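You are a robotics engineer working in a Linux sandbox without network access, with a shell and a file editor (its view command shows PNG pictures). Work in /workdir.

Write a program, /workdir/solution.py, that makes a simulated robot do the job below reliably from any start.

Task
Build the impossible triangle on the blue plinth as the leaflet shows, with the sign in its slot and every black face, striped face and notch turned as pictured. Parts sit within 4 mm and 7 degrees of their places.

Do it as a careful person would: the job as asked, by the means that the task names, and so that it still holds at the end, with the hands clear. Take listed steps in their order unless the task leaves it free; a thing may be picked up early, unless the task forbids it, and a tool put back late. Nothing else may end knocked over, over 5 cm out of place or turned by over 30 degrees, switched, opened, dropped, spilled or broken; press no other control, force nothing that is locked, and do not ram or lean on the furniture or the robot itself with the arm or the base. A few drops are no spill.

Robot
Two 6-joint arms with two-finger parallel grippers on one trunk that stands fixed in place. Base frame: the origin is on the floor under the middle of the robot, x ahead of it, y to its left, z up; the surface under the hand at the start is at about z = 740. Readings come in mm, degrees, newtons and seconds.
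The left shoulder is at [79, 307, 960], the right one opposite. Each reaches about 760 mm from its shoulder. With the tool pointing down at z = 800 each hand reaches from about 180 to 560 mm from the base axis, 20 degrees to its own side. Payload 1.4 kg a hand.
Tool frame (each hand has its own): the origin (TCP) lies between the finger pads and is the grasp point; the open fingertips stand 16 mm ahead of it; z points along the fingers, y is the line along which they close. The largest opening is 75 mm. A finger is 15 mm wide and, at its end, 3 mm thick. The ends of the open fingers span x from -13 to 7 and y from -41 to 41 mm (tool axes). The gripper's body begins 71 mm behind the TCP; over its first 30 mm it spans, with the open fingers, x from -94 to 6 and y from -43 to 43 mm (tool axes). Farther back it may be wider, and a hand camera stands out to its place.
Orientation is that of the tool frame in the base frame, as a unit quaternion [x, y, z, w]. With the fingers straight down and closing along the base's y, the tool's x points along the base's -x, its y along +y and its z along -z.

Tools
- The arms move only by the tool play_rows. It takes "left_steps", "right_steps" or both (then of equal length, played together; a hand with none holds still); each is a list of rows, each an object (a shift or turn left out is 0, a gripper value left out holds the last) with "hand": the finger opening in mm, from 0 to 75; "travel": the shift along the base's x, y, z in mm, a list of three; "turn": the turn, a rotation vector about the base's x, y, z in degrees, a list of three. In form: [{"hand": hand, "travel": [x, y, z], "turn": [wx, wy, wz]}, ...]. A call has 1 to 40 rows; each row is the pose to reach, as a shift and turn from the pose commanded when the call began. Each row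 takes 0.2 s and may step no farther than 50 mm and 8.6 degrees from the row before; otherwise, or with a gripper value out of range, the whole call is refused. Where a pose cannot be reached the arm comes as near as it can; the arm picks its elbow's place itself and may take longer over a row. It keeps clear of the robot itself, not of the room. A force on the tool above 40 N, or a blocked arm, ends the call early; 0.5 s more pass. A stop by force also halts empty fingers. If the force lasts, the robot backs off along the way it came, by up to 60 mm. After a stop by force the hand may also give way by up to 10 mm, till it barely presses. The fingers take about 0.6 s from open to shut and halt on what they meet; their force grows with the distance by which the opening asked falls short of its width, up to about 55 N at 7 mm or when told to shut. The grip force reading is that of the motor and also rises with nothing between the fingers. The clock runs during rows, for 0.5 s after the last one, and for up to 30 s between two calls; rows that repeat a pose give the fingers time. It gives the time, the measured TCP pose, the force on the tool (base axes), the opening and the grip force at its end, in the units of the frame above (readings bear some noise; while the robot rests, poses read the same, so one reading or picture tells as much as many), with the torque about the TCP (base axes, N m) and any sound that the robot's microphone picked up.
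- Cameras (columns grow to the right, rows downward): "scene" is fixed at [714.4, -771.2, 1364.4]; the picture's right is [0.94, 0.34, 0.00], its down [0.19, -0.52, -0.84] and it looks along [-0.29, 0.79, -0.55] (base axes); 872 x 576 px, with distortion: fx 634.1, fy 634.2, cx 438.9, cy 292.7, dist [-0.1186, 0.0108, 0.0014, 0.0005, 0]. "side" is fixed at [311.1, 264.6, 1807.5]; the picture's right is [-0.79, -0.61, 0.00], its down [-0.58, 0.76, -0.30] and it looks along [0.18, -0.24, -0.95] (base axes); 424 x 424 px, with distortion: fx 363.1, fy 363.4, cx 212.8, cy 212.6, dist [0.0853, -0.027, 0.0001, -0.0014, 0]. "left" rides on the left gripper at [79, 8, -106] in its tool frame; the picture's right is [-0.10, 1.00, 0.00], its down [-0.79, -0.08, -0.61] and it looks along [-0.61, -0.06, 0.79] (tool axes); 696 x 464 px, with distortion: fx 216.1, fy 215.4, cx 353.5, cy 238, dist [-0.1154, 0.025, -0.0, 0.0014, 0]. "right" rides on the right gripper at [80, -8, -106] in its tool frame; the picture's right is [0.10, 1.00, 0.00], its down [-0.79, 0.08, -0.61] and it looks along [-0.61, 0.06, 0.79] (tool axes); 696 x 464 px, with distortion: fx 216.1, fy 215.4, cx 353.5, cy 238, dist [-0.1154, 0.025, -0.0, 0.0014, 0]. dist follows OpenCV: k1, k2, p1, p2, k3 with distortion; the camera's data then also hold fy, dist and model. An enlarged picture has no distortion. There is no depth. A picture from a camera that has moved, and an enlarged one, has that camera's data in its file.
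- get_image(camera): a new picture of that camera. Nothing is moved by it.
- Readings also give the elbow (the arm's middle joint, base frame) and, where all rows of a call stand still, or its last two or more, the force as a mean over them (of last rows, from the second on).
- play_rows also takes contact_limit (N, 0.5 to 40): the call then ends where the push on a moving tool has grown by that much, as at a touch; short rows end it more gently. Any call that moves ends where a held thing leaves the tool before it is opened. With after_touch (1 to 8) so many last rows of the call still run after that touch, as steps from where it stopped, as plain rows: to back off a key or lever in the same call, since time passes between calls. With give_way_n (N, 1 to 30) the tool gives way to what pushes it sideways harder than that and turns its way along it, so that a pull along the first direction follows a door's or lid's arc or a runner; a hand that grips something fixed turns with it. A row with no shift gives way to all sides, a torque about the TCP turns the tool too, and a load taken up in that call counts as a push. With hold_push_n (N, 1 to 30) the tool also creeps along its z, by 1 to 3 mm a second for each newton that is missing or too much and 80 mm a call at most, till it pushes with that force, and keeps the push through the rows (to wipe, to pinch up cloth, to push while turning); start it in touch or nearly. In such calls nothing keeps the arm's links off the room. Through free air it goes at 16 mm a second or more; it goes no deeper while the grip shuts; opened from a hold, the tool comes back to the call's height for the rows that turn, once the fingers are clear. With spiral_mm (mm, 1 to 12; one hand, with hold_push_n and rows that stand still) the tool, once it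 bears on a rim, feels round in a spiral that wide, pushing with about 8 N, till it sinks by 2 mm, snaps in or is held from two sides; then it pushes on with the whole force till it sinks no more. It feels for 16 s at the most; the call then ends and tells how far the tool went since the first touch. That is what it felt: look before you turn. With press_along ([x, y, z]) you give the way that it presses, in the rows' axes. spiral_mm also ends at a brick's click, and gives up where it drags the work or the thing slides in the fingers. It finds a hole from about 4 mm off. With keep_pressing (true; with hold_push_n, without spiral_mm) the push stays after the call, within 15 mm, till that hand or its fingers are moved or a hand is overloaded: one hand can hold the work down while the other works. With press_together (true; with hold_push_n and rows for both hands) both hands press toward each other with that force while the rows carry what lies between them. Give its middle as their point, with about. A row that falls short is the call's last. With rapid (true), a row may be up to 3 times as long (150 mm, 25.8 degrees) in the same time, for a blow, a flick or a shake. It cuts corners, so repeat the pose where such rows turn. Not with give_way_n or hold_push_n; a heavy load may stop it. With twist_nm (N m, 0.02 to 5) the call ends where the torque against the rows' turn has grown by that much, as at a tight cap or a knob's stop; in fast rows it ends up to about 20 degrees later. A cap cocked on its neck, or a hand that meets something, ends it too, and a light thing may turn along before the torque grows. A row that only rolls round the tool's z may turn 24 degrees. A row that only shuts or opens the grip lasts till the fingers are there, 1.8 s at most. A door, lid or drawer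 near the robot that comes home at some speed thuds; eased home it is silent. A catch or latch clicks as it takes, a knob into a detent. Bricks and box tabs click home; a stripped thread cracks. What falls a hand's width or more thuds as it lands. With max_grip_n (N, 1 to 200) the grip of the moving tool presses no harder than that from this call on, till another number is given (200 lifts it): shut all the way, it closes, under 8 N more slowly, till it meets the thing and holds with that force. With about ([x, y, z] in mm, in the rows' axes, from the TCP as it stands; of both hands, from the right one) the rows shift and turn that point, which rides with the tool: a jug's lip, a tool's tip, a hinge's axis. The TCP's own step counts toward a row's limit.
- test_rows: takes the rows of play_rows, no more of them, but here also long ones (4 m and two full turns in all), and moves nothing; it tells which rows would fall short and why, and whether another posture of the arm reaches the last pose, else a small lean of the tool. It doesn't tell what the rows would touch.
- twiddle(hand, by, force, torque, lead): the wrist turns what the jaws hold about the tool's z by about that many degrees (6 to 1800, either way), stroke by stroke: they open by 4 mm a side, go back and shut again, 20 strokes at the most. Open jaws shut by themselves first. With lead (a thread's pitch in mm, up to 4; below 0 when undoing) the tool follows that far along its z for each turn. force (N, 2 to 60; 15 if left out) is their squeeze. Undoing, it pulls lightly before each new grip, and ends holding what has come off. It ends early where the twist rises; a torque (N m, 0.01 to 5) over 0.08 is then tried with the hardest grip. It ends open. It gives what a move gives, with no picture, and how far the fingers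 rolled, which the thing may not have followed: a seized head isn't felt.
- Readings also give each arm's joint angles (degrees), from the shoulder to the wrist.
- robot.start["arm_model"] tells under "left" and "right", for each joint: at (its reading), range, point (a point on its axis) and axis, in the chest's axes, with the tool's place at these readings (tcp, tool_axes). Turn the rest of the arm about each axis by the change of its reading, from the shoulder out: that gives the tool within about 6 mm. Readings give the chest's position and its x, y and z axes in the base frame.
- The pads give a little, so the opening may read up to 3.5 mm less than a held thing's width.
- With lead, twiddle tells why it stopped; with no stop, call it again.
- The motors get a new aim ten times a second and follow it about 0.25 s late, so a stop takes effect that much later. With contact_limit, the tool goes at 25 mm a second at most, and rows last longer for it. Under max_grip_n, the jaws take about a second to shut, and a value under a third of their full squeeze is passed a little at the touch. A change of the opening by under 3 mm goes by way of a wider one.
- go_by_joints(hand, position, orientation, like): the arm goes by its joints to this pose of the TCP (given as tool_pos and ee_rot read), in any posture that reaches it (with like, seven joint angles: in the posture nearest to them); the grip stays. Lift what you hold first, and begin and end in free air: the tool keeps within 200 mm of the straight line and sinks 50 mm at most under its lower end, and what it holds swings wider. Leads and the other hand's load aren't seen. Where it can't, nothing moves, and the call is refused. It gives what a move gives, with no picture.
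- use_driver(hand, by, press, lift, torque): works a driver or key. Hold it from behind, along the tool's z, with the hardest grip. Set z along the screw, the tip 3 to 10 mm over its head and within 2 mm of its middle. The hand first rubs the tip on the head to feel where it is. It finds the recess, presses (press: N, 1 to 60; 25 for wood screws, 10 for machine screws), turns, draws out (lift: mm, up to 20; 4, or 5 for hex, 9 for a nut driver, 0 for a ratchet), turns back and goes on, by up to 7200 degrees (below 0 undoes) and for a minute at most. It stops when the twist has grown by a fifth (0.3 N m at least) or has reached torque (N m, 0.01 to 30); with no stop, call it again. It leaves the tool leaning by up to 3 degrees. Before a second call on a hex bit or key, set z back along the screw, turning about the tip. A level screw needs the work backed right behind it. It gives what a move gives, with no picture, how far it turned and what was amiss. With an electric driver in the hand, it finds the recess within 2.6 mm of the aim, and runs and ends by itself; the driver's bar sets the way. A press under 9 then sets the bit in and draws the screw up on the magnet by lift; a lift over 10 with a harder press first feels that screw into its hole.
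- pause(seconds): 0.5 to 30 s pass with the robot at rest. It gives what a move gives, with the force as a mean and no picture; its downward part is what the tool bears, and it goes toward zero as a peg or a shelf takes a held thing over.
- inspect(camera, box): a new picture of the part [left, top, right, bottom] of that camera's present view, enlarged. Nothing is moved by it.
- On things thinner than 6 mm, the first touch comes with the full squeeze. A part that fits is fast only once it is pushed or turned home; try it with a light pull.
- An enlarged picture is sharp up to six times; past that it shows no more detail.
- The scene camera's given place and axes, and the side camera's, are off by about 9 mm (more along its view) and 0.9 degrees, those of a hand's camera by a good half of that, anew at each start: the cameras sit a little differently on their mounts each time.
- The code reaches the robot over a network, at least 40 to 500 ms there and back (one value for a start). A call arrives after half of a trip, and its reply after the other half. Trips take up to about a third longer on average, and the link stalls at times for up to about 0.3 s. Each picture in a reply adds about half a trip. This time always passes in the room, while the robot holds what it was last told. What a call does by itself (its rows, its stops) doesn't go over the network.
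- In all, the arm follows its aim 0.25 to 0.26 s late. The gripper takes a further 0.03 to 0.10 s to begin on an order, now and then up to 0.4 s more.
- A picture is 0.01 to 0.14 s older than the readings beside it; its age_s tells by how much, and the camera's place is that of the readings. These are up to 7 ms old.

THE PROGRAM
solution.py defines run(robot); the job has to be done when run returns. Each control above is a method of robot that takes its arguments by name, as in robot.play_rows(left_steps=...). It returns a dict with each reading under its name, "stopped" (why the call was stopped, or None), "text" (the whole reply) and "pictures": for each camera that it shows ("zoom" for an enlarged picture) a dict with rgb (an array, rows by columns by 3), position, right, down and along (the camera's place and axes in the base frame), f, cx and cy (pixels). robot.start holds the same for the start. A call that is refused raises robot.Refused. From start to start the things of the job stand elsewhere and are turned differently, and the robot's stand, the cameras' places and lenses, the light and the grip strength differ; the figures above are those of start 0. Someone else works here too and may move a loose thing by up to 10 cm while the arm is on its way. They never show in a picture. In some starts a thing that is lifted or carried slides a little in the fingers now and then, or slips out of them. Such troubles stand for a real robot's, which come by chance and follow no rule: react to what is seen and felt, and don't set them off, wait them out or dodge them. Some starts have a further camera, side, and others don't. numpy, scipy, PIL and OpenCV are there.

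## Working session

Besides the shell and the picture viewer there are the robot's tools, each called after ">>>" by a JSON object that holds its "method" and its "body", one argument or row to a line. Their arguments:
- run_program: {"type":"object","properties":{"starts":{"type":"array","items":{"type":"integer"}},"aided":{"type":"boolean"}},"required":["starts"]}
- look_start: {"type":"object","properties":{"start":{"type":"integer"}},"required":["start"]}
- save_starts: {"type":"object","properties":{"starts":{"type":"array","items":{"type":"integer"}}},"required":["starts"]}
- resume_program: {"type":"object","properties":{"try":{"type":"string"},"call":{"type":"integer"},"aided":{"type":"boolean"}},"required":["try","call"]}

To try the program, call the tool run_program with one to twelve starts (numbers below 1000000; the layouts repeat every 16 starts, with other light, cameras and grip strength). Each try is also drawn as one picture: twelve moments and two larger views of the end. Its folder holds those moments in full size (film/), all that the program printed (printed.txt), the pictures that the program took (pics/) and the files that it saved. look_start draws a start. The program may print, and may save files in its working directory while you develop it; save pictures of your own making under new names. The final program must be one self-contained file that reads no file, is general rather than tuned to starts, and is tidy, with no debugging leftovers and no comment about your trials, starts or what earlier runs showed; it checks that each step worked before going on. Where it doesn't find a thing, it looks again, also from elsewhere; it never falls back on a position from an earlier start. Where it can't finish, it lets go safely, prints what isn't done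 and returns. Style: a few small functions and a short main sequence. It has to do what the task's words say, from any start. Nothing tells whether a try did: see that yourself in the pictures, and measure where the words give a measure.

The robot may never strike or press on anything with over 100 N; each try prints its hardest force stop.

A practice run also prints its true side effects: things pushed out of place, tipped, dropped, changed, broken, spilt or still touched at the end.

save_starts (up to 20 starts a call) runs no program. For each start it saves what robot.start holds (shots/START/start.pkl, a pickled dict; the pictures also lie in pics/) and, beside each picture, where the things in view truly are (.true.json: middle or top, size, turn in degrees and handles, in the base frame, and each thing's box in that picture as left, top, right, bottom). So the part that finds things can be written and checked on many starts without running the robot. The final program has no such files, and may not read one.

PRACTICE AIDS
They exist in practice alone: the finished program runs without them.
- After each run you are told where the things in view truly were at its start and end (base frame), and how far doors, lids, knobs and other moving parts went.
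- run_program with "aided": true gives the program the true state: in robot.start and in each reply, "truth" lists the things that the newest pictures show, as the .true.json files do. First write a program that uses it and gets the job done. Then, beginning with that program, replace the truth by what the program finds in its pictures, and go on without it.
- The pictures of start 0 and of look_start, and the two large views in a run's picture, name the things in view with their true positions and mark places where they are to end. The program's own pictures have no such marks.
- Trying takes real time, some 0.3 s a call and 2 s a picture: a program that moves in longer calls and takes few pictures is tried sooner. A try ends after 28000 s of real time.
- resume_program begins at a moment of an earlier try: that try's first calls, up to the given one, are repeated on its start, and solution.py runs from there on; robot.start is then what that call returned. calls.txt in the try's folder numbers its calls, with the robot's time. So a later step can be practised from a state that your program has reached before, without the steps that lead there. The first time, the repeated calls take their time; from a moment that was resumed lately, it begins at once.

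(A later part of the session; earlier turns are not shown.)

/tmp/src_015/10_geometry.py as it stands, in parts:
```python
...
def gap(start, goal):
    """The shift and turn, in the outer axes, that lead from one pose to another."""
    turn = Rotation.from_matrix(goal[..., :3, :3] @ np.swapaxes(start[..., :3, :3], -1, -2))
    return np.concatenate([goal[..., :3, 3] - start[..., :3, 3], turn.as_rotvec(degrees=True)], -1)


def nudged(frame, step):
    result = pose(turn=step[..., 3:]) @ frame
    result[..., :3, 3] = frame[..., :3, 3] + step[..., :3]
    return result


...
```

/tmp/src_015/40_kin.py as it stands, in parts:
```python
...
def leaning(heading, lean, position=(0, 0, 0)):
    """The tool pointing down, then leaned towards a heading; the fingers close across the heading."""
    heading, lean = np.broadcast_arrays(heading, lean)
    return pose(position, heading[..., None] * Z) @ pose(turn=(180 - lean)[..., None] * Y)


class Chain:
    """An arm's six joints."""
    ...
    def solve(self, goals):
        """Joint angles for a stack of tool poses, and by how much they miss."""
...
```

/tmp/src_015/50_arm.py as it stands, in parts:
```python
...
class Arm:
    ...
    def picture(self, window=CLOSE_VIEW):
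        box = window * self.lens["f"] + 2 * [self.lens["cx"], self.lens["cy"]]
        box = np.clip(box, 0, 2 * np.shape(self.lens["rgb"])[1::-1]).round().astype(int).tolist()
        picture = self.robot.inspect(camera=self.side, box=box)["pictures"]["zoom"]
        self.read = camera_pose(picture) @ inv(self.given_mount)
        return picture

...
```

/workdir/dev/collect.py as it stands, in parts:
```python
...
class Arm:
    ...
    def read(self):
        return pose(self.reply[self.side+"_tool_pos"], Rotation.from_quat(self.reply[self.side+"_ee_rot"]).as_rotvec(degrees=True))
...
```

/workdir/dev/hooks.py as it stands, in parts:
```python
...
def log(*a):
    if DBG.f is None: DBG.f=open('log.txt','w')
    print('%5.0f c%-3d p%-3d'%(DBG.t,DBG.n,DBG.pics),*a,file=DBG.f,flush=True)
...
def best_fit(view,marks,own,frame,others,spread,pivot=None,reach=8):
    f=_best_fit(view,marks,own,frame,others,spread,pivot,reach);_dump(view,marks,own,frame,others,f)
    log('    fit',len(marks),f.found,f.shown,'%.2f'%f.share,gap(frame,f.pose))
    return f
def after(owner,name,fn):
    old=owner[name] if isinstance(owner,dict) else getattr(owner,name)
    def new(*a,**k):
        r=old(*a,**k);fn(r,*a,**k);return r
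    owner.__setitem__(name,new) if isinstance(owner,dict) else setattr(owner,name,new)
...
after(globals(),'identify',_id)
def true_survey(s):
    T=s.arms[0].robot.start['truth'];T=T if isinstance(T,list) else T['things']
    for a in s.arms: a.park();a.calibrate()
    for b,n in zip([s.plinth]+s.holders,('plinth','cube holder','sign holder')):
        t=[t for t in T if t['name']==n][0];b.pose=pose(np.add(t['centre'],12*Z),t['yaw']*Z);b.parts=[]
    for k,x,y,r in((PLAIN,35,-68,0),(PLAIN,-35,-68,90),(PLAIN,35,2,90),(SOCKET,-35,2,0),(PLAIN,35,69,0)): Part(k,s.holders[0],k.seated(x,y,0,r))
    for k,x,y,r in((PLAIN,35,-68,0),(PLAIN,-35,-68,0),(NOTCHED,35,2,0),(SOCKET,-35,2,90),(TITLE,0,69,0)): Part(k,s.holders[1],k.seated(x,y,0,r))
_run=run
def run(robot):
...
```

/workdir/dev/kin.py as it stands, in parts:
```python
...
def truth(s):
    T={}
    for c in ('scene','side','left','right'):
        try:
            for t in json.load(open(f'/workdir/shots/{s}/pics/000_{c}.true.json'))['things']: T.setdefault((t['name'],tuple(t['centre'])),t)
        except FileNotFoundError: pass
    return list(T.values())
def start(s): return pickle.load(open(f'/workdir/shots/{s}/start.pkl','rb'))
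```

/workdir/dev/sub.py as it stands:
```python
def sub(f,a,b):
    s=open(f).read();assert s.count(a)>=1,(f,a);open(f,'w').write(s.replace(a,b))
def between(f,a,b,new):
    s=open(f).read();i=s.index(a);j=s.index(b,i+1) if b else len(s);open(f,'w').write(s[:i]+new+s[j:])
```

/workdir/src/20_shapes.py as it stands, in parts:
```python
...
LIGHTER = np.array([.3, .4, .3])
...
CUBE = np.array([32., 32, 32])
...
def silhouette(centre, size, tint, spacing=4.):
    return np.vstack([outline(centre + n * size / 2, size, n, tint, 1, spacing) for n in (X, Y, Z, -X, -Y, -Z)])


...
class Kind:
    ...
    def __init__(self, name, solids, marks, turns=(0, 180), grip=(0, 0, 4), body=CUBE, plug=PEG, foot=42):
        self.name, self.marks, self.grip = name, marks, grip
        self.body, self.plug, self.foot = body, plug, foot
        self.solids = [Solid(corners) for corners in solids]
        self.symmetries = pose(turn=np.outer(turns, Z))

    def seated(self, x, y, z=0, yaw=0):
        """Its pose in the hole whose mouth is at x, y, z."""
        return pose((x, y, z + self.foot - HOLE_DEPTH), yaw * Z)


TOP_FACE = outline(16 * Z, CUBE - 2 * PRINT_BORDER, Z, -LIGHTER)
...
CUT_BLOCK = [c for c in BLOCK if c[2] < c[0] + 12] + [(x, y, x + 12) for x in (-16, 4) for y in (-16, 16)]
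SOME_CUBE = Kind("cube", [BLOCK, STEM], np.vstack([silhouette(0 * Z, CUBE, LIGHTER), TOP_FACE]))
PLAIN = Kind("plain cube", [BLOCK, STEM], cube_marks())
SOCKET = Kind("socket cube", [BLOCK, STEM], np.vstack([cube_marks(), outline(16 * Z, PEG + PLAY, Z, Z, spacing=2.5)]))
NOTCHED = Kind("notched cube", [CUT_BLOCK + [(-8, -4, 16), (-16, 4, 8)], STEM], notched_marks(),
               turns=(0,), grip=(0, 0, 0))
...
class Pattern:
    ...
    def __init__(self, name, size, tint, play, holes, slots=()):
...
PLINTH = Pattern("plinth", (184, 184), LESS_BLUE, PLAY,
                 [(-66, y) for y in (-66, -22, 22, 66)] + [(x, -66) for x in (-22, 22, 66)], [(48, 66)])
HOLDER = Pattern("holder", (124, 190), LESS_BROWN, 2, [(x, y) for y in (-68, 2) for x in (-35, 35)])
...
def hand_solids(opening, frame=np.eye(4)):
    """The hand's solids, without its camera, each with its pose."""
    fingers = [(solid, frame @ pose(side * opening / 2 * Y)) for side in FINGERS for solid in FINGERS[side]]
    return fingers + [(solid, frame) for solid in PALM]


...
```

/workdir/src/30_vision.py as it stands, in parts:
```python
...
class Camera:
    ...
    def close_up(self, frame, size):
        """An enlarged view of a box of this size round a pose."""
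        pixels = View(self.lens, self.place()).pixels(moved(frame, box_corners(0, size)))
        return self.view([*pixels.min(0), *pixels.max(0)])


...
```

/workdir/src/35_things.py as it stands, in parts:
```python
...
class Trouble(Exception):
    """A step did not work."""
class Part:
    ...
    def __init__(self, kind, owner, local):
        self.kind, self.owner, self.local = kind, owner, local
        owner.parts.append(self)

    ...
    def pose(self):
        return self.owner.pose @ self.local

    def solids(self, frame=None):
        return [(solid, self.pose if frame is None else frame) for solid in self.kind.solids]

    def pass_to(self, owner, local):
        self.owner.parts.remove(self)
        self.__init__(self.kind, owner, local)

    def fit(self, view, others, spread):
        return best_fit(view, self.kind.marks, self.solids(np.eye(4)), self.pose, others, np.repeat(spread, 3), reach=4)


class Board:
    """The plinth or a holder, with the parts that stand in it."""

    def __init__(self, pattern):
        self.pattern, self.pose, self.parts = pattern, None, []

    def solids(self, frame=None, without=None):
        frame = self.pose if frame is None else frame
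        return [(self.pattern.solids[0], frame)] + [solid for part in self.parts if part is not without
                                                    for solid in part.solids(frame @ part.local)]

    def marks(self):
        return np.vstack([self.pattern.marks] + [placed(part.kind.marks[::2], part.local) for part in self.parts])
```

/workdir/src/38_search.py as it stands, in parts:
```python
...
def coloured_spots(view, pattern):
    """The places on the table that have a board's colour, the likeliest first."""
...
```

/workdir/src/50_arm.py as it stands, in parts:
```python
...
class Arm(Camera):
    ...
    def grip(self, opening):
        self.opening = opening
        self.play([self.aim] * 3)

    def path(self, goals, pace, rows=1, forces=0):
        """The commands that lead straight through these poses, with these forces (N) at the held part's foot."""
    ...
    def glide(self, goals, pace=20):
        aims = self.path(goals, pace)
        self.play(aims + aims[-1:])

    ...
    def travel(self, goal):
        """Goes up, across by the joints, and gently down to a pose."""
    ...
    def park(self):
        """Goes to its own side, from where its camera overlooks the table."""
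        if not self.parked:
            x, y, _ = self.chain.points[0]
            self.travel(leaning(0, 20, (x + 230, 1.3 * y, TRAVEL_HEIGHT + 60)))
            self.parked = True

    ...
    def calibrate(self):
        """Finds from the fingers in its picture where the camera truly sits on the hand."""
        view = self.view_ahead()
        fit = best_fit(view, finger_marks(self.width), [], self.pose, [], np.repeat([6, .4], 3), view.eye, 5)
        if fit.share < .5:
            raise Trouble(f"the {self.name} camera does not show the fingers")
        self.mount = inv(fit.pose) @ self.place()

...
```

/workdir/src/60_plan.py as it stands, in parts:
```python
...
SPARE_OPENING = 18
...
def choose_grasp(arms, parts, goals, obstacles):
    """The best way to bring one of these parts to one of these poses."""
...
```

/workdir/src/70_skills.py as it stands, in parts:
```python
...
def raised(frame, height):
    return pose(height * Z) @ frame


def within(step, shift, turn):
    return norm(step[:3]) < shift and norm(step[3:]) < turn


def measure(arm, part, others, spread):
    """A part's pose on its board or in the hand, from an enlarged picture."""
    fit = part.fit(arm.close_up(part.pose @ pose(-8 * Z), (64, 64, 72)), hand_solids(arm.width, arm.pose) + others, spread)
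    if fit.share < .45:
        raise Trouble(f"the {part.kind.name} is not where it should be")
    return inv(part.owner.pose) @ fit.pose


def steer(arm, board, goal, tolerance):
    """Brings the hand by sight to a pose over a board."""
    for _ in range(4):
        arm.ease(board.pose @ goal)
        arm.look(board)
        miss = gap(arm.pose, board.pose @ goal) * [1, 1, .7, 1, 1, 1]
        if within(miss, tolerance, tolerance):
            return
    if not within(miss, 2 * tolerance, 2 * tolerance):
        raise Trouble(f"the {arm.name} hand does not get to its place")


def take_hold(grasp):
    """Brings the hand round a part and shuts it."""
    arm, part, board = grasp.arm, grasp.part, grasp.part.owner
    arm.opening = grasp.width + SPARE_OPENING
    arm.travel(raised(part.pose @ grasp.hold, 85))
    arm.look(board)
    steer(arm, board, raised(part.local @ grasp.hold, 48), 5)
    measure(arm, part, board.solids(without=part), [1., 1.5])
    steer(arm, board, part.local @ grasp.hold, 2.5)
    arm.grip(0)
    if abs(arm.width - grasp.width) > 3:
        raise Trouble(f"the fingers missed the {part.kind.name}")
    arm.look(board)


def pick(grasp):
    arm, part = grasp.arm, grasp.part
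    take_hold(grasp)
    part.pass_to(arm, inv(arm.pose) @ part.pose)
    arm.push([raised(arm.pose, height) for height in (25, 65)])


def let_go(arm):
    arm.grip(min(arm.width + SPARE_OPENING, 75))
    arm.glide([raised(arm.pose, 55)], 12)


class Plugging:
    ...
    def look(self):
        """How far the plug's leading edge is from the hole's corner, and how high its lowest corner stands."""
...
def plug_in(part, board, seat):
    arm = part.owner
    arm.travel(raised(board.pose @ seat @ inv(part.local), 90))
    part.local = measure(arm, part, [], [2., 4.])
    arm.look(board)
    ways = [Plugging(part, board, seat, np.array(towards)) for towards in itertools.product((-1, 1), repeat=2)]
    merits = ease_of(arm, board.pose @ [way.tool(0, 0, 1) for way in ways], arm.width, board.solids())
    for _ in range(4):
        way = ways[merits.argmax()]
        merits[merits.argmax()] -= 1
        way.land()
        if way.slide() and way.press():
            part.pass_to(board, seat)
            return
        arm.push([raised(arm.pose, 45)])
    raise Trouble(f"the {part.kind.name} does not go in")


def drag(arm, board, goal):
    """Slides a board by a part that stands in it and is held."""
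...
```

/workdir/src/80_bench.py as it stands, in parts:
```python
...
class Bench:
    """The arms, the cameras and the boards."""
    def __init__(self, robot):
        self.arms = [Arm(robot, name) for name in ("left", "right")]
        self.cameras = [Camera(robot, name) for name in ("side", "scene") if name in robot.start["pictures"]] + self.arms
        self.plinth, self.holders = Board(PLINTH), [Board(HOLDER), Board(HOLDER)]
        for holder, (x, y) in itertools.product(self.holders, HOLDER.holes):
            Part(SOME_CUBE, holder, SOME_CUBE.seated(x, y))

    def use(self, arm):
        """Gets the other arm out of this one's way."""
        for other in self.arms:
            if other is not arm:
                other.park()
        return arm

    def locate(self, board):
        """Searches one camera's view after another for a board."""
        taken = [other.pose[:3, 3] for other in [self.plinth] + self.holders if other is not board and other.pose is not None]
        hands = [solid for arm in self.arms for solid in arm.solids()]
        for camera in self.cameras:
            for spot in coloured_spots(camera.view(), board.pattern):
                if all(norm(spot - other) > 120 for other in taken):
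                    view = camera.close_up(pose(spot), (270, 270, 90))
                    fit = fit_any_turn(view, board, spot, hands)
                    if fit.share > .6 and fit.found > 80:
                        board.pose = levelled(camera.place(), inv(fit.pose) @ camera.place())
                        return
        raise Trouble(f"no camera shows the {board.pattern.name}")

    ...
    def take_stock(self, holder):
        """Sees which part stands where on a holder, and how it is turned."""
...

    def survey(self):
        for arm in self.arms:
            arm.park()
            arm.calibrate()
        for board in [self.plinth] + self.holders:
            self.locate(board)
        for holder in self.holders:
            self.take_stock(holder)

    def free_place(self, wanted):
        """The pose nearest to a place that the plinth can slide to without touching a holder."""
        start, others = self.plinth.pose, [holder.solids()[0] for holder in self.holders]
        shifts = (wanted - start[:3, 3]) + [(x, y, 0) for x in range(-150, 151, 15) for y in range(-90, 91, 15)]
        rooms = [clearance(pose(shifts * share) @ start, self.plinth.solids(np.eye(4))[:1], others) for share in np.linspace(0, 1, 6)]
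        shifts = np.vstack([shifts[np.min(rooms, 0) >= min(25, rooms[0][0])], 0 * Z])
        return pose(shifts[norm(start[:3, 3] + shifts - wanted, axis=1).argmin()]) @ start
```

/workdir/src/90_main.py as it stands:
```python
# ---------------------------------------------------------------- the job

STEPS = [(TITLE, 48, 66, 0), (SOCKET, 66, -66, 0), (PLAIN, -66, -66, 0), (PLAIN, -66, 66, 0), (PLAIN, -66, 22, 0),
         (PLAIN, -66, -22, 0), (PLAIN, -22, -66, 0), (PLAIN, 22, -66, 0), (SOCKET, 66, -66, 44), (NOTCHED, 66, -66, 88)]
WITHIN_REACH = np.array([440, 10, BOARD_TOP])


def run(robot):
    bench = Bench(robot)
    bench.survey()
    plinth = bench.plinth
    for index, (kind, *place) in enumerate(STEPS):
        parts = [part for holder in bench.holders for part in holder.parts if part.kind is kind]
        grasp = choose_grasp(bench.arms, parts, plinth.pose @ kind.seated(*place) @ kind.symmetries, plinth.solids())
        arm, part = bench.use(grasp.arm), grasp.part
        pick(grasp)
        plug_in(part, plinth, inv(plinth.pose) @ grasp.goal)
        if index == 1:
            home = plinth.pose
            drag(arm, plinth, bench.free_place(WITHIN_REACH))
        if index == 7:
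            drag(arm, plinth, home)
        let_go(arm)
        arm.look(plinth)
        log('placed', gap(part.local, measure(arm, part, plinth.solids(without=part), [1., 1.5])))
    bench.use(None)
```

View /workdir/view/a.png

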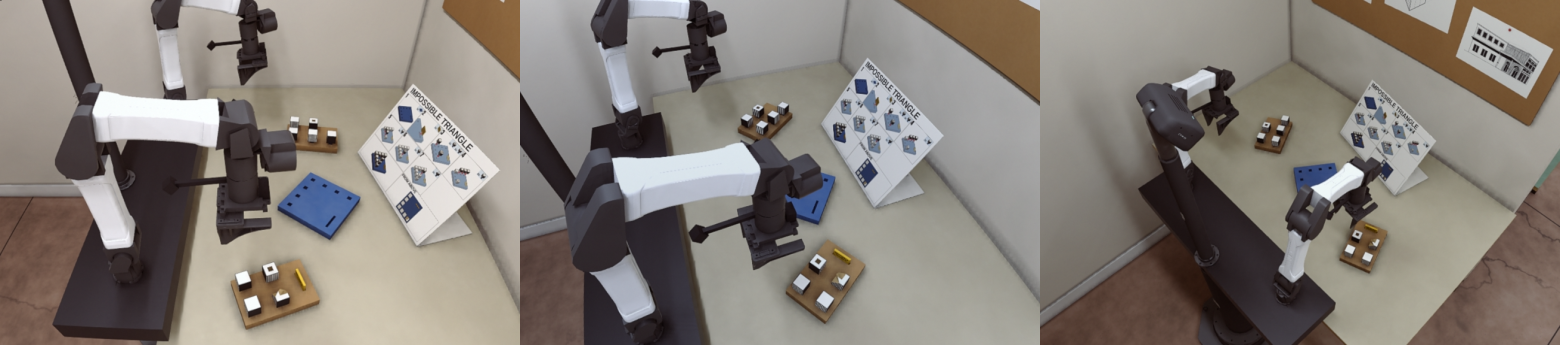

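```bash
cd /workdir && python3 - <<'E'
import sys;sys.path.insert(0,'dev')
from sub import *
sub('src/20_shapes.py','np.vstack([silhouette(0 * Z, CUBE, LIGHTER), TOP_FACE]))','TOP_FACE)')
f='src/35_things.py'
sub(f,'''        self.kind, self.owner, self.local = kind, owner, local
''','''        self.kind, self.owner, self.local, self.origin = kind, owner, local, (owner, local)
''')
sub(f,'''        self.__init__(self.kind, owner, local)
''','''        self.owner, self.local = owner, local
        owner.parts.append(self)
''')
between(f,"    def fit(","class Board",'''    def fit(self, view, others, spread, turn=0):
        return best_fit(view, self.kind.marks, self.solids(np.eye(4)), self.pose @ pose(turn=turn * Z), others,
                        np.repeat(spread, 3), reach=4)


''')
f='src/70_skills.py'
between(f,"def measure(","def steer(",'''def measure(arm, part, others, spread=(1., 1.5), wrong_turns=()):
    """A part's pose on its board or in the hand, from an enlarged picture."""
    view = arm.close_up(part.pose @ pose(-8 * Z), (64, 64, 72))
    fit, *rivals = (part.fit(view, hand_solids(arm.width, arm.pose) + others, spread, turn) for turn in (0, *wrong_turns))
    if fit.share < .4 or any(rival.score > fit.score + 25 for rival in rivals):
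        raise Trouble(f"the {part.kind.name} is not as it should be")
    return inv(part.owner.pose) @ fit.pose


''')
sub(f,"measure(arm, part, board.solids(without=part), [1., 1.5])","measure(arm, part, board.solids(without=part), wrong_turns=[90])")
sub(f,'''    arm = part.owner
    arm.travel(''','''    arm, seats = part.owner, seat @ part.kind.symmetries
    spare = arm.chain.spare(nudged(board.pose @ seats @ inv(part.local), -arm.bias))
    if spare.max() < 0:
        raise Trouble(f"the {arm.name} hand does not reach the {part.kind.name}'s place")
    seat = seats[spare.argmax()]
    arm.travel(''')
sub(f,'''    arm.grip(min(arm.width + SPARE_OPENING, 75))
    arm.glide([raised(arm.pose, 55)], 12)
''','''    arm.grip(min(arm.width + SPARE_OPENING, 75))
    arm.glide([raised(arm.pose, 55)], 12)
''')
sub(f,'''            part.pass_to(board, seat)
            return
''','''            part.pass_to(board, seat)
            return let_go(arm)
''')
f='src/80_bench.py'
sub(f,"fit.share > .6 and","fit.share > .5 and")
sub(f,'''            for spot in coloured_spots(camera.view(), board.pattern):
''','''            spots = coloured_spots(camera.view(), board.pattern)
            for spot in spots if board.pose is None else sorted(spots, key=lambda spot: norm(spot - board.pose[:3, 3])):
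''')
between(f,"    def survey(","    def free_place",'''    def held(self):
        return [part for arm in self.arms for part in arm.parts]

    def stock(self, kind):
        return [part for holder in self.holders for part in holder.parts if part.kind is kind]

    def stand_back(self):
        for arm in self.arms:
            if arm.width < 2:
                arm.parts.clear()
            if not arm.opening and not arm.parts:
                let_go(arm)
            arm.park()

    def survey(self):
        self.stand_back()
        for arm in self.arms:
            if arm.mount is arm.given_mount:
                arm.calibrate()
        before = self.plinth.pose
        for board in [self.plinth] + self.holders:
            self.locate(board)
        if self.home is None or not within(gap(before, self.plinth.pose), 40, 30):
            self.home = self.plinth.pose[:3, 3]
        for holder in self.holders if not self.held() else []:
            self.take_stock(holder)

''')
sub(f,"self.plinth, self.holders = Board(PLINTH), [Board(HOLDER), Board(HOLDER)]","self.plinth, self.holders, self.home = Board(PLINTH), [Board(HOLDER), Board(HOLDER)], None")
between('src/90_main.py',"def run(",None,'''def shift_plinth(bench, place):
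    """Slides the plinth towards a place, by the topmost socket cube."""
    plinth, goal = bench.plinth, bench.free_place(place)
    handles = [part for part in plinth.parts if part.kind is SOCKET]
    if len(handles) == 1 and not within(gap(plinth.pose, goal), 30, 30):
        grasp = choose_grasp(bench.arms, handles, [goal @ handles[0].local], plinth.solids(goal, without=handles[0]))
        arm = bench.use(grasp.arm)
        take_hold(grasp)
        drag(arm, plinth, goal)
        let_go(arm)


def add_part(bench, kind, seat):
    """Plugs a part into its seat on the plinth, and sees that it sits well."""
    plinth = bench.plinth
    if not bench.held():
        parts = [part for part in plinth.parts if norm(gap(part.local, seat)[:3]) < 15] or bench.stock(kind)
        if not parts:
            raise Trouble(f"no {kind.name} is to be seen")
        grasp = choose_grasp(bench.arms, parts, plinth.pose @ seat @ kind.symmetries, plinth.solids(without=parts[0]))
        bench.use(grasp.arm)
        pick(grasp)
    part = bench.held()[0]
    arm = bench.use(part.owner)
    plug_in(part, plinth, seat)
    arm.look(plinth)
    if not within(gap(part.local, measure(arm, part, plinth.solids(without=part))), 3, 5):
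        raise Trouble(f"the {kind.name} does not sit well")


def run(robot):
    bench, todo = Bench(robot), list(STEPS)
    for _ in range(4):
        try:
            bench.survey()
            while todo:
                kind, *place = todo[0]
                shift_plinth(bench, WITHIN_REACH if kind is PLAIN else bench.home)
                add_part(bench, kind, kind.seated(*place))
                todo.pop(0)
            bench.stand_back()
            return
        except (Trouble, robot.Refused) as trouble:
            print("Looking again:", trouble)
''')
f='dev/hooks.py'
sub(f,"def true_survey(s):\n","def true_survey(s):\n    if s.home is not None: return s.stand_back()\n")
sub(f,"_run=run",'''    s.home=s.plinth.pose[:3,3]
after(globals(),'measure',lambda r,a,p,*x,**k:log(*(('placed',) if sys._getframe(2).f_code.co_name=='add_part' else('    meas',)),gap(p.local,r)))
_print=print
def print(*a,**k):
    if 'file' not in k: log('PRINT',*a,*([f.name for f in traceback.extract_tb(a[-1].__traceback__) if f.name!='new'] if isinstance(a[-1],Exception) else []))
    _print(*a,**k)
def _cams(r,s,robot):
    k=int(robot.start['left_tool_pos'][0]*10)%3;s.cameras=s.cameras[(0,-3,-2)[k]:];log('CAMS',[c.name for c in s.cameras])
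after(Bench,'__init__',_cams)
_run=run''')
E
sed -i "s/grep -v ' fit '/grep -vE ' fit | meas '/" dev/L; dev/build.sh dev/hooks.py && (python3 dev/mock.py $(seq 0 7) & python3 dev/mock.py $(seq 8 15); wait) | sort | uniq -c | grep -v "ran to end"; for s in $(seq 0 15); do echo $s $(grep -hE "GRASP" /tmp/mock$s/log.txt | sed -E 's/.*(left|right) merit -([0-9]+).*lean ([0-9]+).*/\1\2@\3/; s/eft|ight//') $(grep -m1 dragged /tmp/mock$s/log.txt | sed 's/.*\] \[/[/'); done
```

```text
1057 lines
0 r16@35 l9@15 l9@15 l8@15 l11@30 l11@20 l10@15 r10@25 r10@15 r10@20 r10@20 r18@20 [ 440.0 10.0]
1 r15@15 l9@20 l9@15 l9@15 r11@25 l11@30 l11@35 l10@25 r12@15 l10@15 r10@25 r14@25 [ 440.0 10.0]
2 r16@45 l9@15 r9@20 l9@15 l10@30 l10@25 l10@15 r10@25 r10@15 r10@20 r10@25 r12@30 [ 440.0 10.0]
3 r16@40 r10@20 r10@20 l9@15 l10@30 l11@20 l11@15 r10@20 r10@15 r10@25 l11@25 r12@30 [ 440.0 10.0]
4 r17@35 r9@20 r9@15 l8@15 l10@25 l10@20 l10@15 r11@20 r11@15 r10@15 l10@20 r14@20 [ 440.0 10.0]
5 r16@30 r9@15 r9@20 l8@15 l10@30 l11@20 l12@15 r11@20 r11@15 r10@20 l10@25 r16@20 [ 440.0 10.0]
6 r17@20 l9@20 l9@15 l9@15 l11@35 l10@30 l10@20 r12@25 r12@15 r10@20 r10@20 r17@15 [ 440.0 10.0]
7 r18@25 l9@20 l9@15 l9@15 l11@35 l10@30 l10@20 l11@35 r11@15 r10@30 l12@40 r21@30 [ 440.0 10.0]
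8 r14@25 l9@20 l9@15 l9@15 l11@30 l12@25 l11@15 r10@25 r9@15 r10@20 r9@20 r11@20 [ 440.0 10.0]
9 r15@30 r9@20 l9@15 l9@15 l10@30 l11@25 l11@30 r10@25 r9@15 r10@20 l10@20 r19@25 [ 440.0 10.0]
10 r17@45 l9@20 l9@20 l8@15 l10@25 l11@20 l11@15 r10@25 r10@15 r10@25 r10@25 r13@30 [ 440.0 40.0]
11 r16@40 l9@20 l9@15 l9@15 l10@30 l10@15 l10@15 r11@20 r11@15 r10@25 r11@20 r45@45 [ 440.0 10.0]
12 r15@30 r9@15 r9@15 l9@15 l11@30 l12@30 l12@40 r10@20 r10@15 r10@15 l10@25 r14@20 [ 440.0 10.0]
13 r20@50 l9@15 l9@15 l9@15 l11@30 l10@25 l10@15 r10@25 r10@15 r10@25 r10@25 r47@15 [ 440.0 10.0]
14 r16@30 r10@20 l9@20 l9@15 l11@35 l13@25 l12@15 r11@25 r11@15 r10@25 l10@25 r13@25 [ 440.0 10.0]
15 r16@25 r9@20 l9@15 l9@15 l10@30 l10@25 l10@20 r11@25 r11@15 r10@20 l10@25 r19@15 [ 440.0 10.0]
```

```bash
cd /workdir && cat > dev/x.py <<'E'
import sys,glob;sys.path.insert(0,'dev')
from kin import start,truth
exec('\n'.join(open(f).read() for f in sorted(glob.glob('src/[1-8]*.py'))))
np.set_printoptions(precision=0,suppress=True,linewidth=200)
for s in(7,11,13):
    S=start(s);T=truth(s);T=T if isinstance(T,list) else T['things'];g=lambda n:[t for t in T if t['name']==n][0]
    P=pose(np.add(g('plinth')['centre'],12*Z),g('plinth')['yaw']*Z)@NOTCHED.seated(66,-66,88);H=pose(np.add(g('sign holder')['centre'],12*Z),g('sign holder')['yaw']*Z)@NOTCHED.seated(35,2)
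    print(s,gap(np.eye(4),H),gap(np.eye(4),P));ch=Chain(S,'right');L=np.arange(-20,51,10)
    for h in range(0,360,90):
        hs=leaning(h,L);print(h,ch.spare(H@hs),ch.spare(P@hs),ch.solve(H@hs)[0][3],ch.solve(P@hs)[0][3])
E
python3 dev/x.py | sed -E 's/ +/ /g'
```

```text
7 [ 403. -258. 792. 0. 0. -78.] [ 459. 81. 880. -0. -0. -153.]
0 [44. 45. 40. 35. 31. 25. 19. 11.] [-242. -241. -239. -244. -285. -334. -383. -436.] [ 5. 29. 113. 37. 100. 83.] [ 42. 73. 28. 88. 89. 118.]
90 [16. 31. 45. 60. 51. 40. 29. 20.] [ -93. -71. -99. -193. -160. -190. -251. -279.] [ 7. 29. 113. 28. 89. -5.] [ 42. 77. 28. 88. 100. 105.]
180 [40. 35. 30. 25. 20. 14. 7. -7.] [-354. -315. -271. -217. -52. 39. 65. 73.] [ 9. 28. 113. 39. 80. -93.] [43. 83. 28. 88. 93. 16.]
270 [-163. -164. -166. -169. -171. -174. -176. -220.] [-255. -239. -223. -205. -185. -165. -113. -59.] [ 4. 26. 117. 47. 91. 118.] [ 45. 79. 28. 88. 81. -72.]
11 [ 413. -285. 792. 0. 0. -53.] [ 456. 38. 880. -0. -0. -129.]
0 [28. 38. 46. 55. 58. 52. 47. 42.] [-150. -150. -152. -157. -213. -276. -330. -384.] [ 1. 30. 111. 33. 98. 53.] [ 40. 68. 28. 88. 95. 118.]
90 [20. 33. 45. 57. 55. 45. 37. 30.] [-112. -91. -66. -85. -61. -30. 4. 4.] [ 4. 30. 111. 31. 85. -33.] [ 39. 73. 28. 88. 100. 78.]
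180 [ 8. 4. 0. -15. -31. -50. -69. -88.] [-308. -262. -206. -121. 28. 53. 71. 71.] [ 4. 30. 111. 45. 82. -118.] [ 41. 75. 28. 88. 88. -10.]
270 [ -54. -60. -69. -80. -92. -105. -119. -129.] [ 5. -19. -47. -74. -139. -155. -110. -148.] [ 0. 29. 112. 47. 96. 118.] [ 42. 72. 28. 88. 80. -99.]
13 [ 543. -261. 792. 0. 0. -64.] [ 466. 26. 880. -0. -0. -139.]
0 [-71. 11. 23. 31. 37. 43. 45. 39.] [-178. -178. -179. -181. -225. -284. -338. -391.] [ 3. 57. 62. 57. 99. 67.] [ 38. 66. 28. 88. 95. 118.]
90 [-207. -171. 5. 36. 54. 72. 68. 58.] [-141. -95. -82. -78. -75. -77. -82. -67.] [ 5. 58. 61. 52. 86. -20.] [ 37. 72. 28. 88. 100. 86.]
180 [ 18. 15. 12. 8. 4. -5. -68. -96.] [-310. -263. -199. -120. 29. 53. 72. 70.] [ 6. 57. 62. 64. 81. -110.] [39. 74. 28. 88. 90. -2.]
270 [-111. -113. -117. -122. -127. -171. -243. -297.] [ -77. -73. -72. -77. -89. -123. -143. -88.] [ 3. 55. 66. 68. 94. 118.] [ 40. 72. 28. 88. 80. -91.]
```

```bash
cd /workdir; ls; ls src dev; wc -l src/* dev/*.py; cat dev/build.sh; cat dev/L
```

```text
dev
pics
runs
shots
solution.py
src
start0
view
dev:
L
base.py
base2.py
bias.pkl
build.sh
cams.py
collect.py
crop.py
draw.py
feas.py
fing.py
grip.py
hooks.py
kin.py
kin0.py
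leaf.py
meas.py
mock.py
mont.py
ratio.py
reach.py
seated.py
show.py
stiff.py
sub.py
surv.py
sysid.py
t1.py
tab.py
x.py

src:
10_geometry.py
20_shapes.py
30_vision.py
35_things.py
38_search.py
40_kin.py
50_arm.py
60_plan.py
70_skills.py
80_bench.py
90_main.py
   73 src/10_geometry.py
  122 src/20_shapes.py
  164 src/30_vision.py
   55 src/35_things.py
   36 src/38_search.py
   59 src/40_kin.py
  130 src/50_arm.py
   33 src/60_plan.py
  147 src/70_skills.py
   87 src/80_bench.py
   51 src/90_main.py
   28 dev/base.py
    9 dev/base2.py
    8 dev/cams.py
   31 dev/collect.py
   15 dev/crop.py
   12 dev/draw.py
   33 dev/feas.py
   39 dev/fing.py
   17 dev/grip.py
   79 dev/hooks.py
   41 dev/kin.py
   33 dev/kin0.py
   11 dev/leaf.py
   35 dev/meas.py
   32 dev/mock.py
   10 dev/mont.py
   18 dev/ratio.py
   17 dev/reach.py
   20 dev/seated.py
   12 dev/show.py
   15 dev/stiff.py
    4 dev/sub.py
   22 dev/surv.py
   12 dev/sysid.py
   25 dev/t1.py
   23 dev/tab.py
   10 dev/x.py
 1568 total
#!/bin/bash
# usage: build.sh [extra files...]
cd /workdir
python3 - "$@" <<'PY'
import sys,glob
s='\n\n\n'.join(open(f).read().strip('\n') for f in sorted(glob.glob('src/*.py'))+sys.argv[1:])+'\n'
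open('solution.py','w').write(s);compile(s,'solution.py','exec');exec(s,{'__name__':'x'});print(len(s.split('\n')),'lines')
PY
#!/bin/bash
# compact log: L run [grep pattern]
grep -vE ' fit | meas ' /workdir/runs/$1/log.txt | grep -E "${2:-.}" | sed -E 's/ slip.*//; s/ +/ /g; s/\[ /[/g' | cut -c1-170
```

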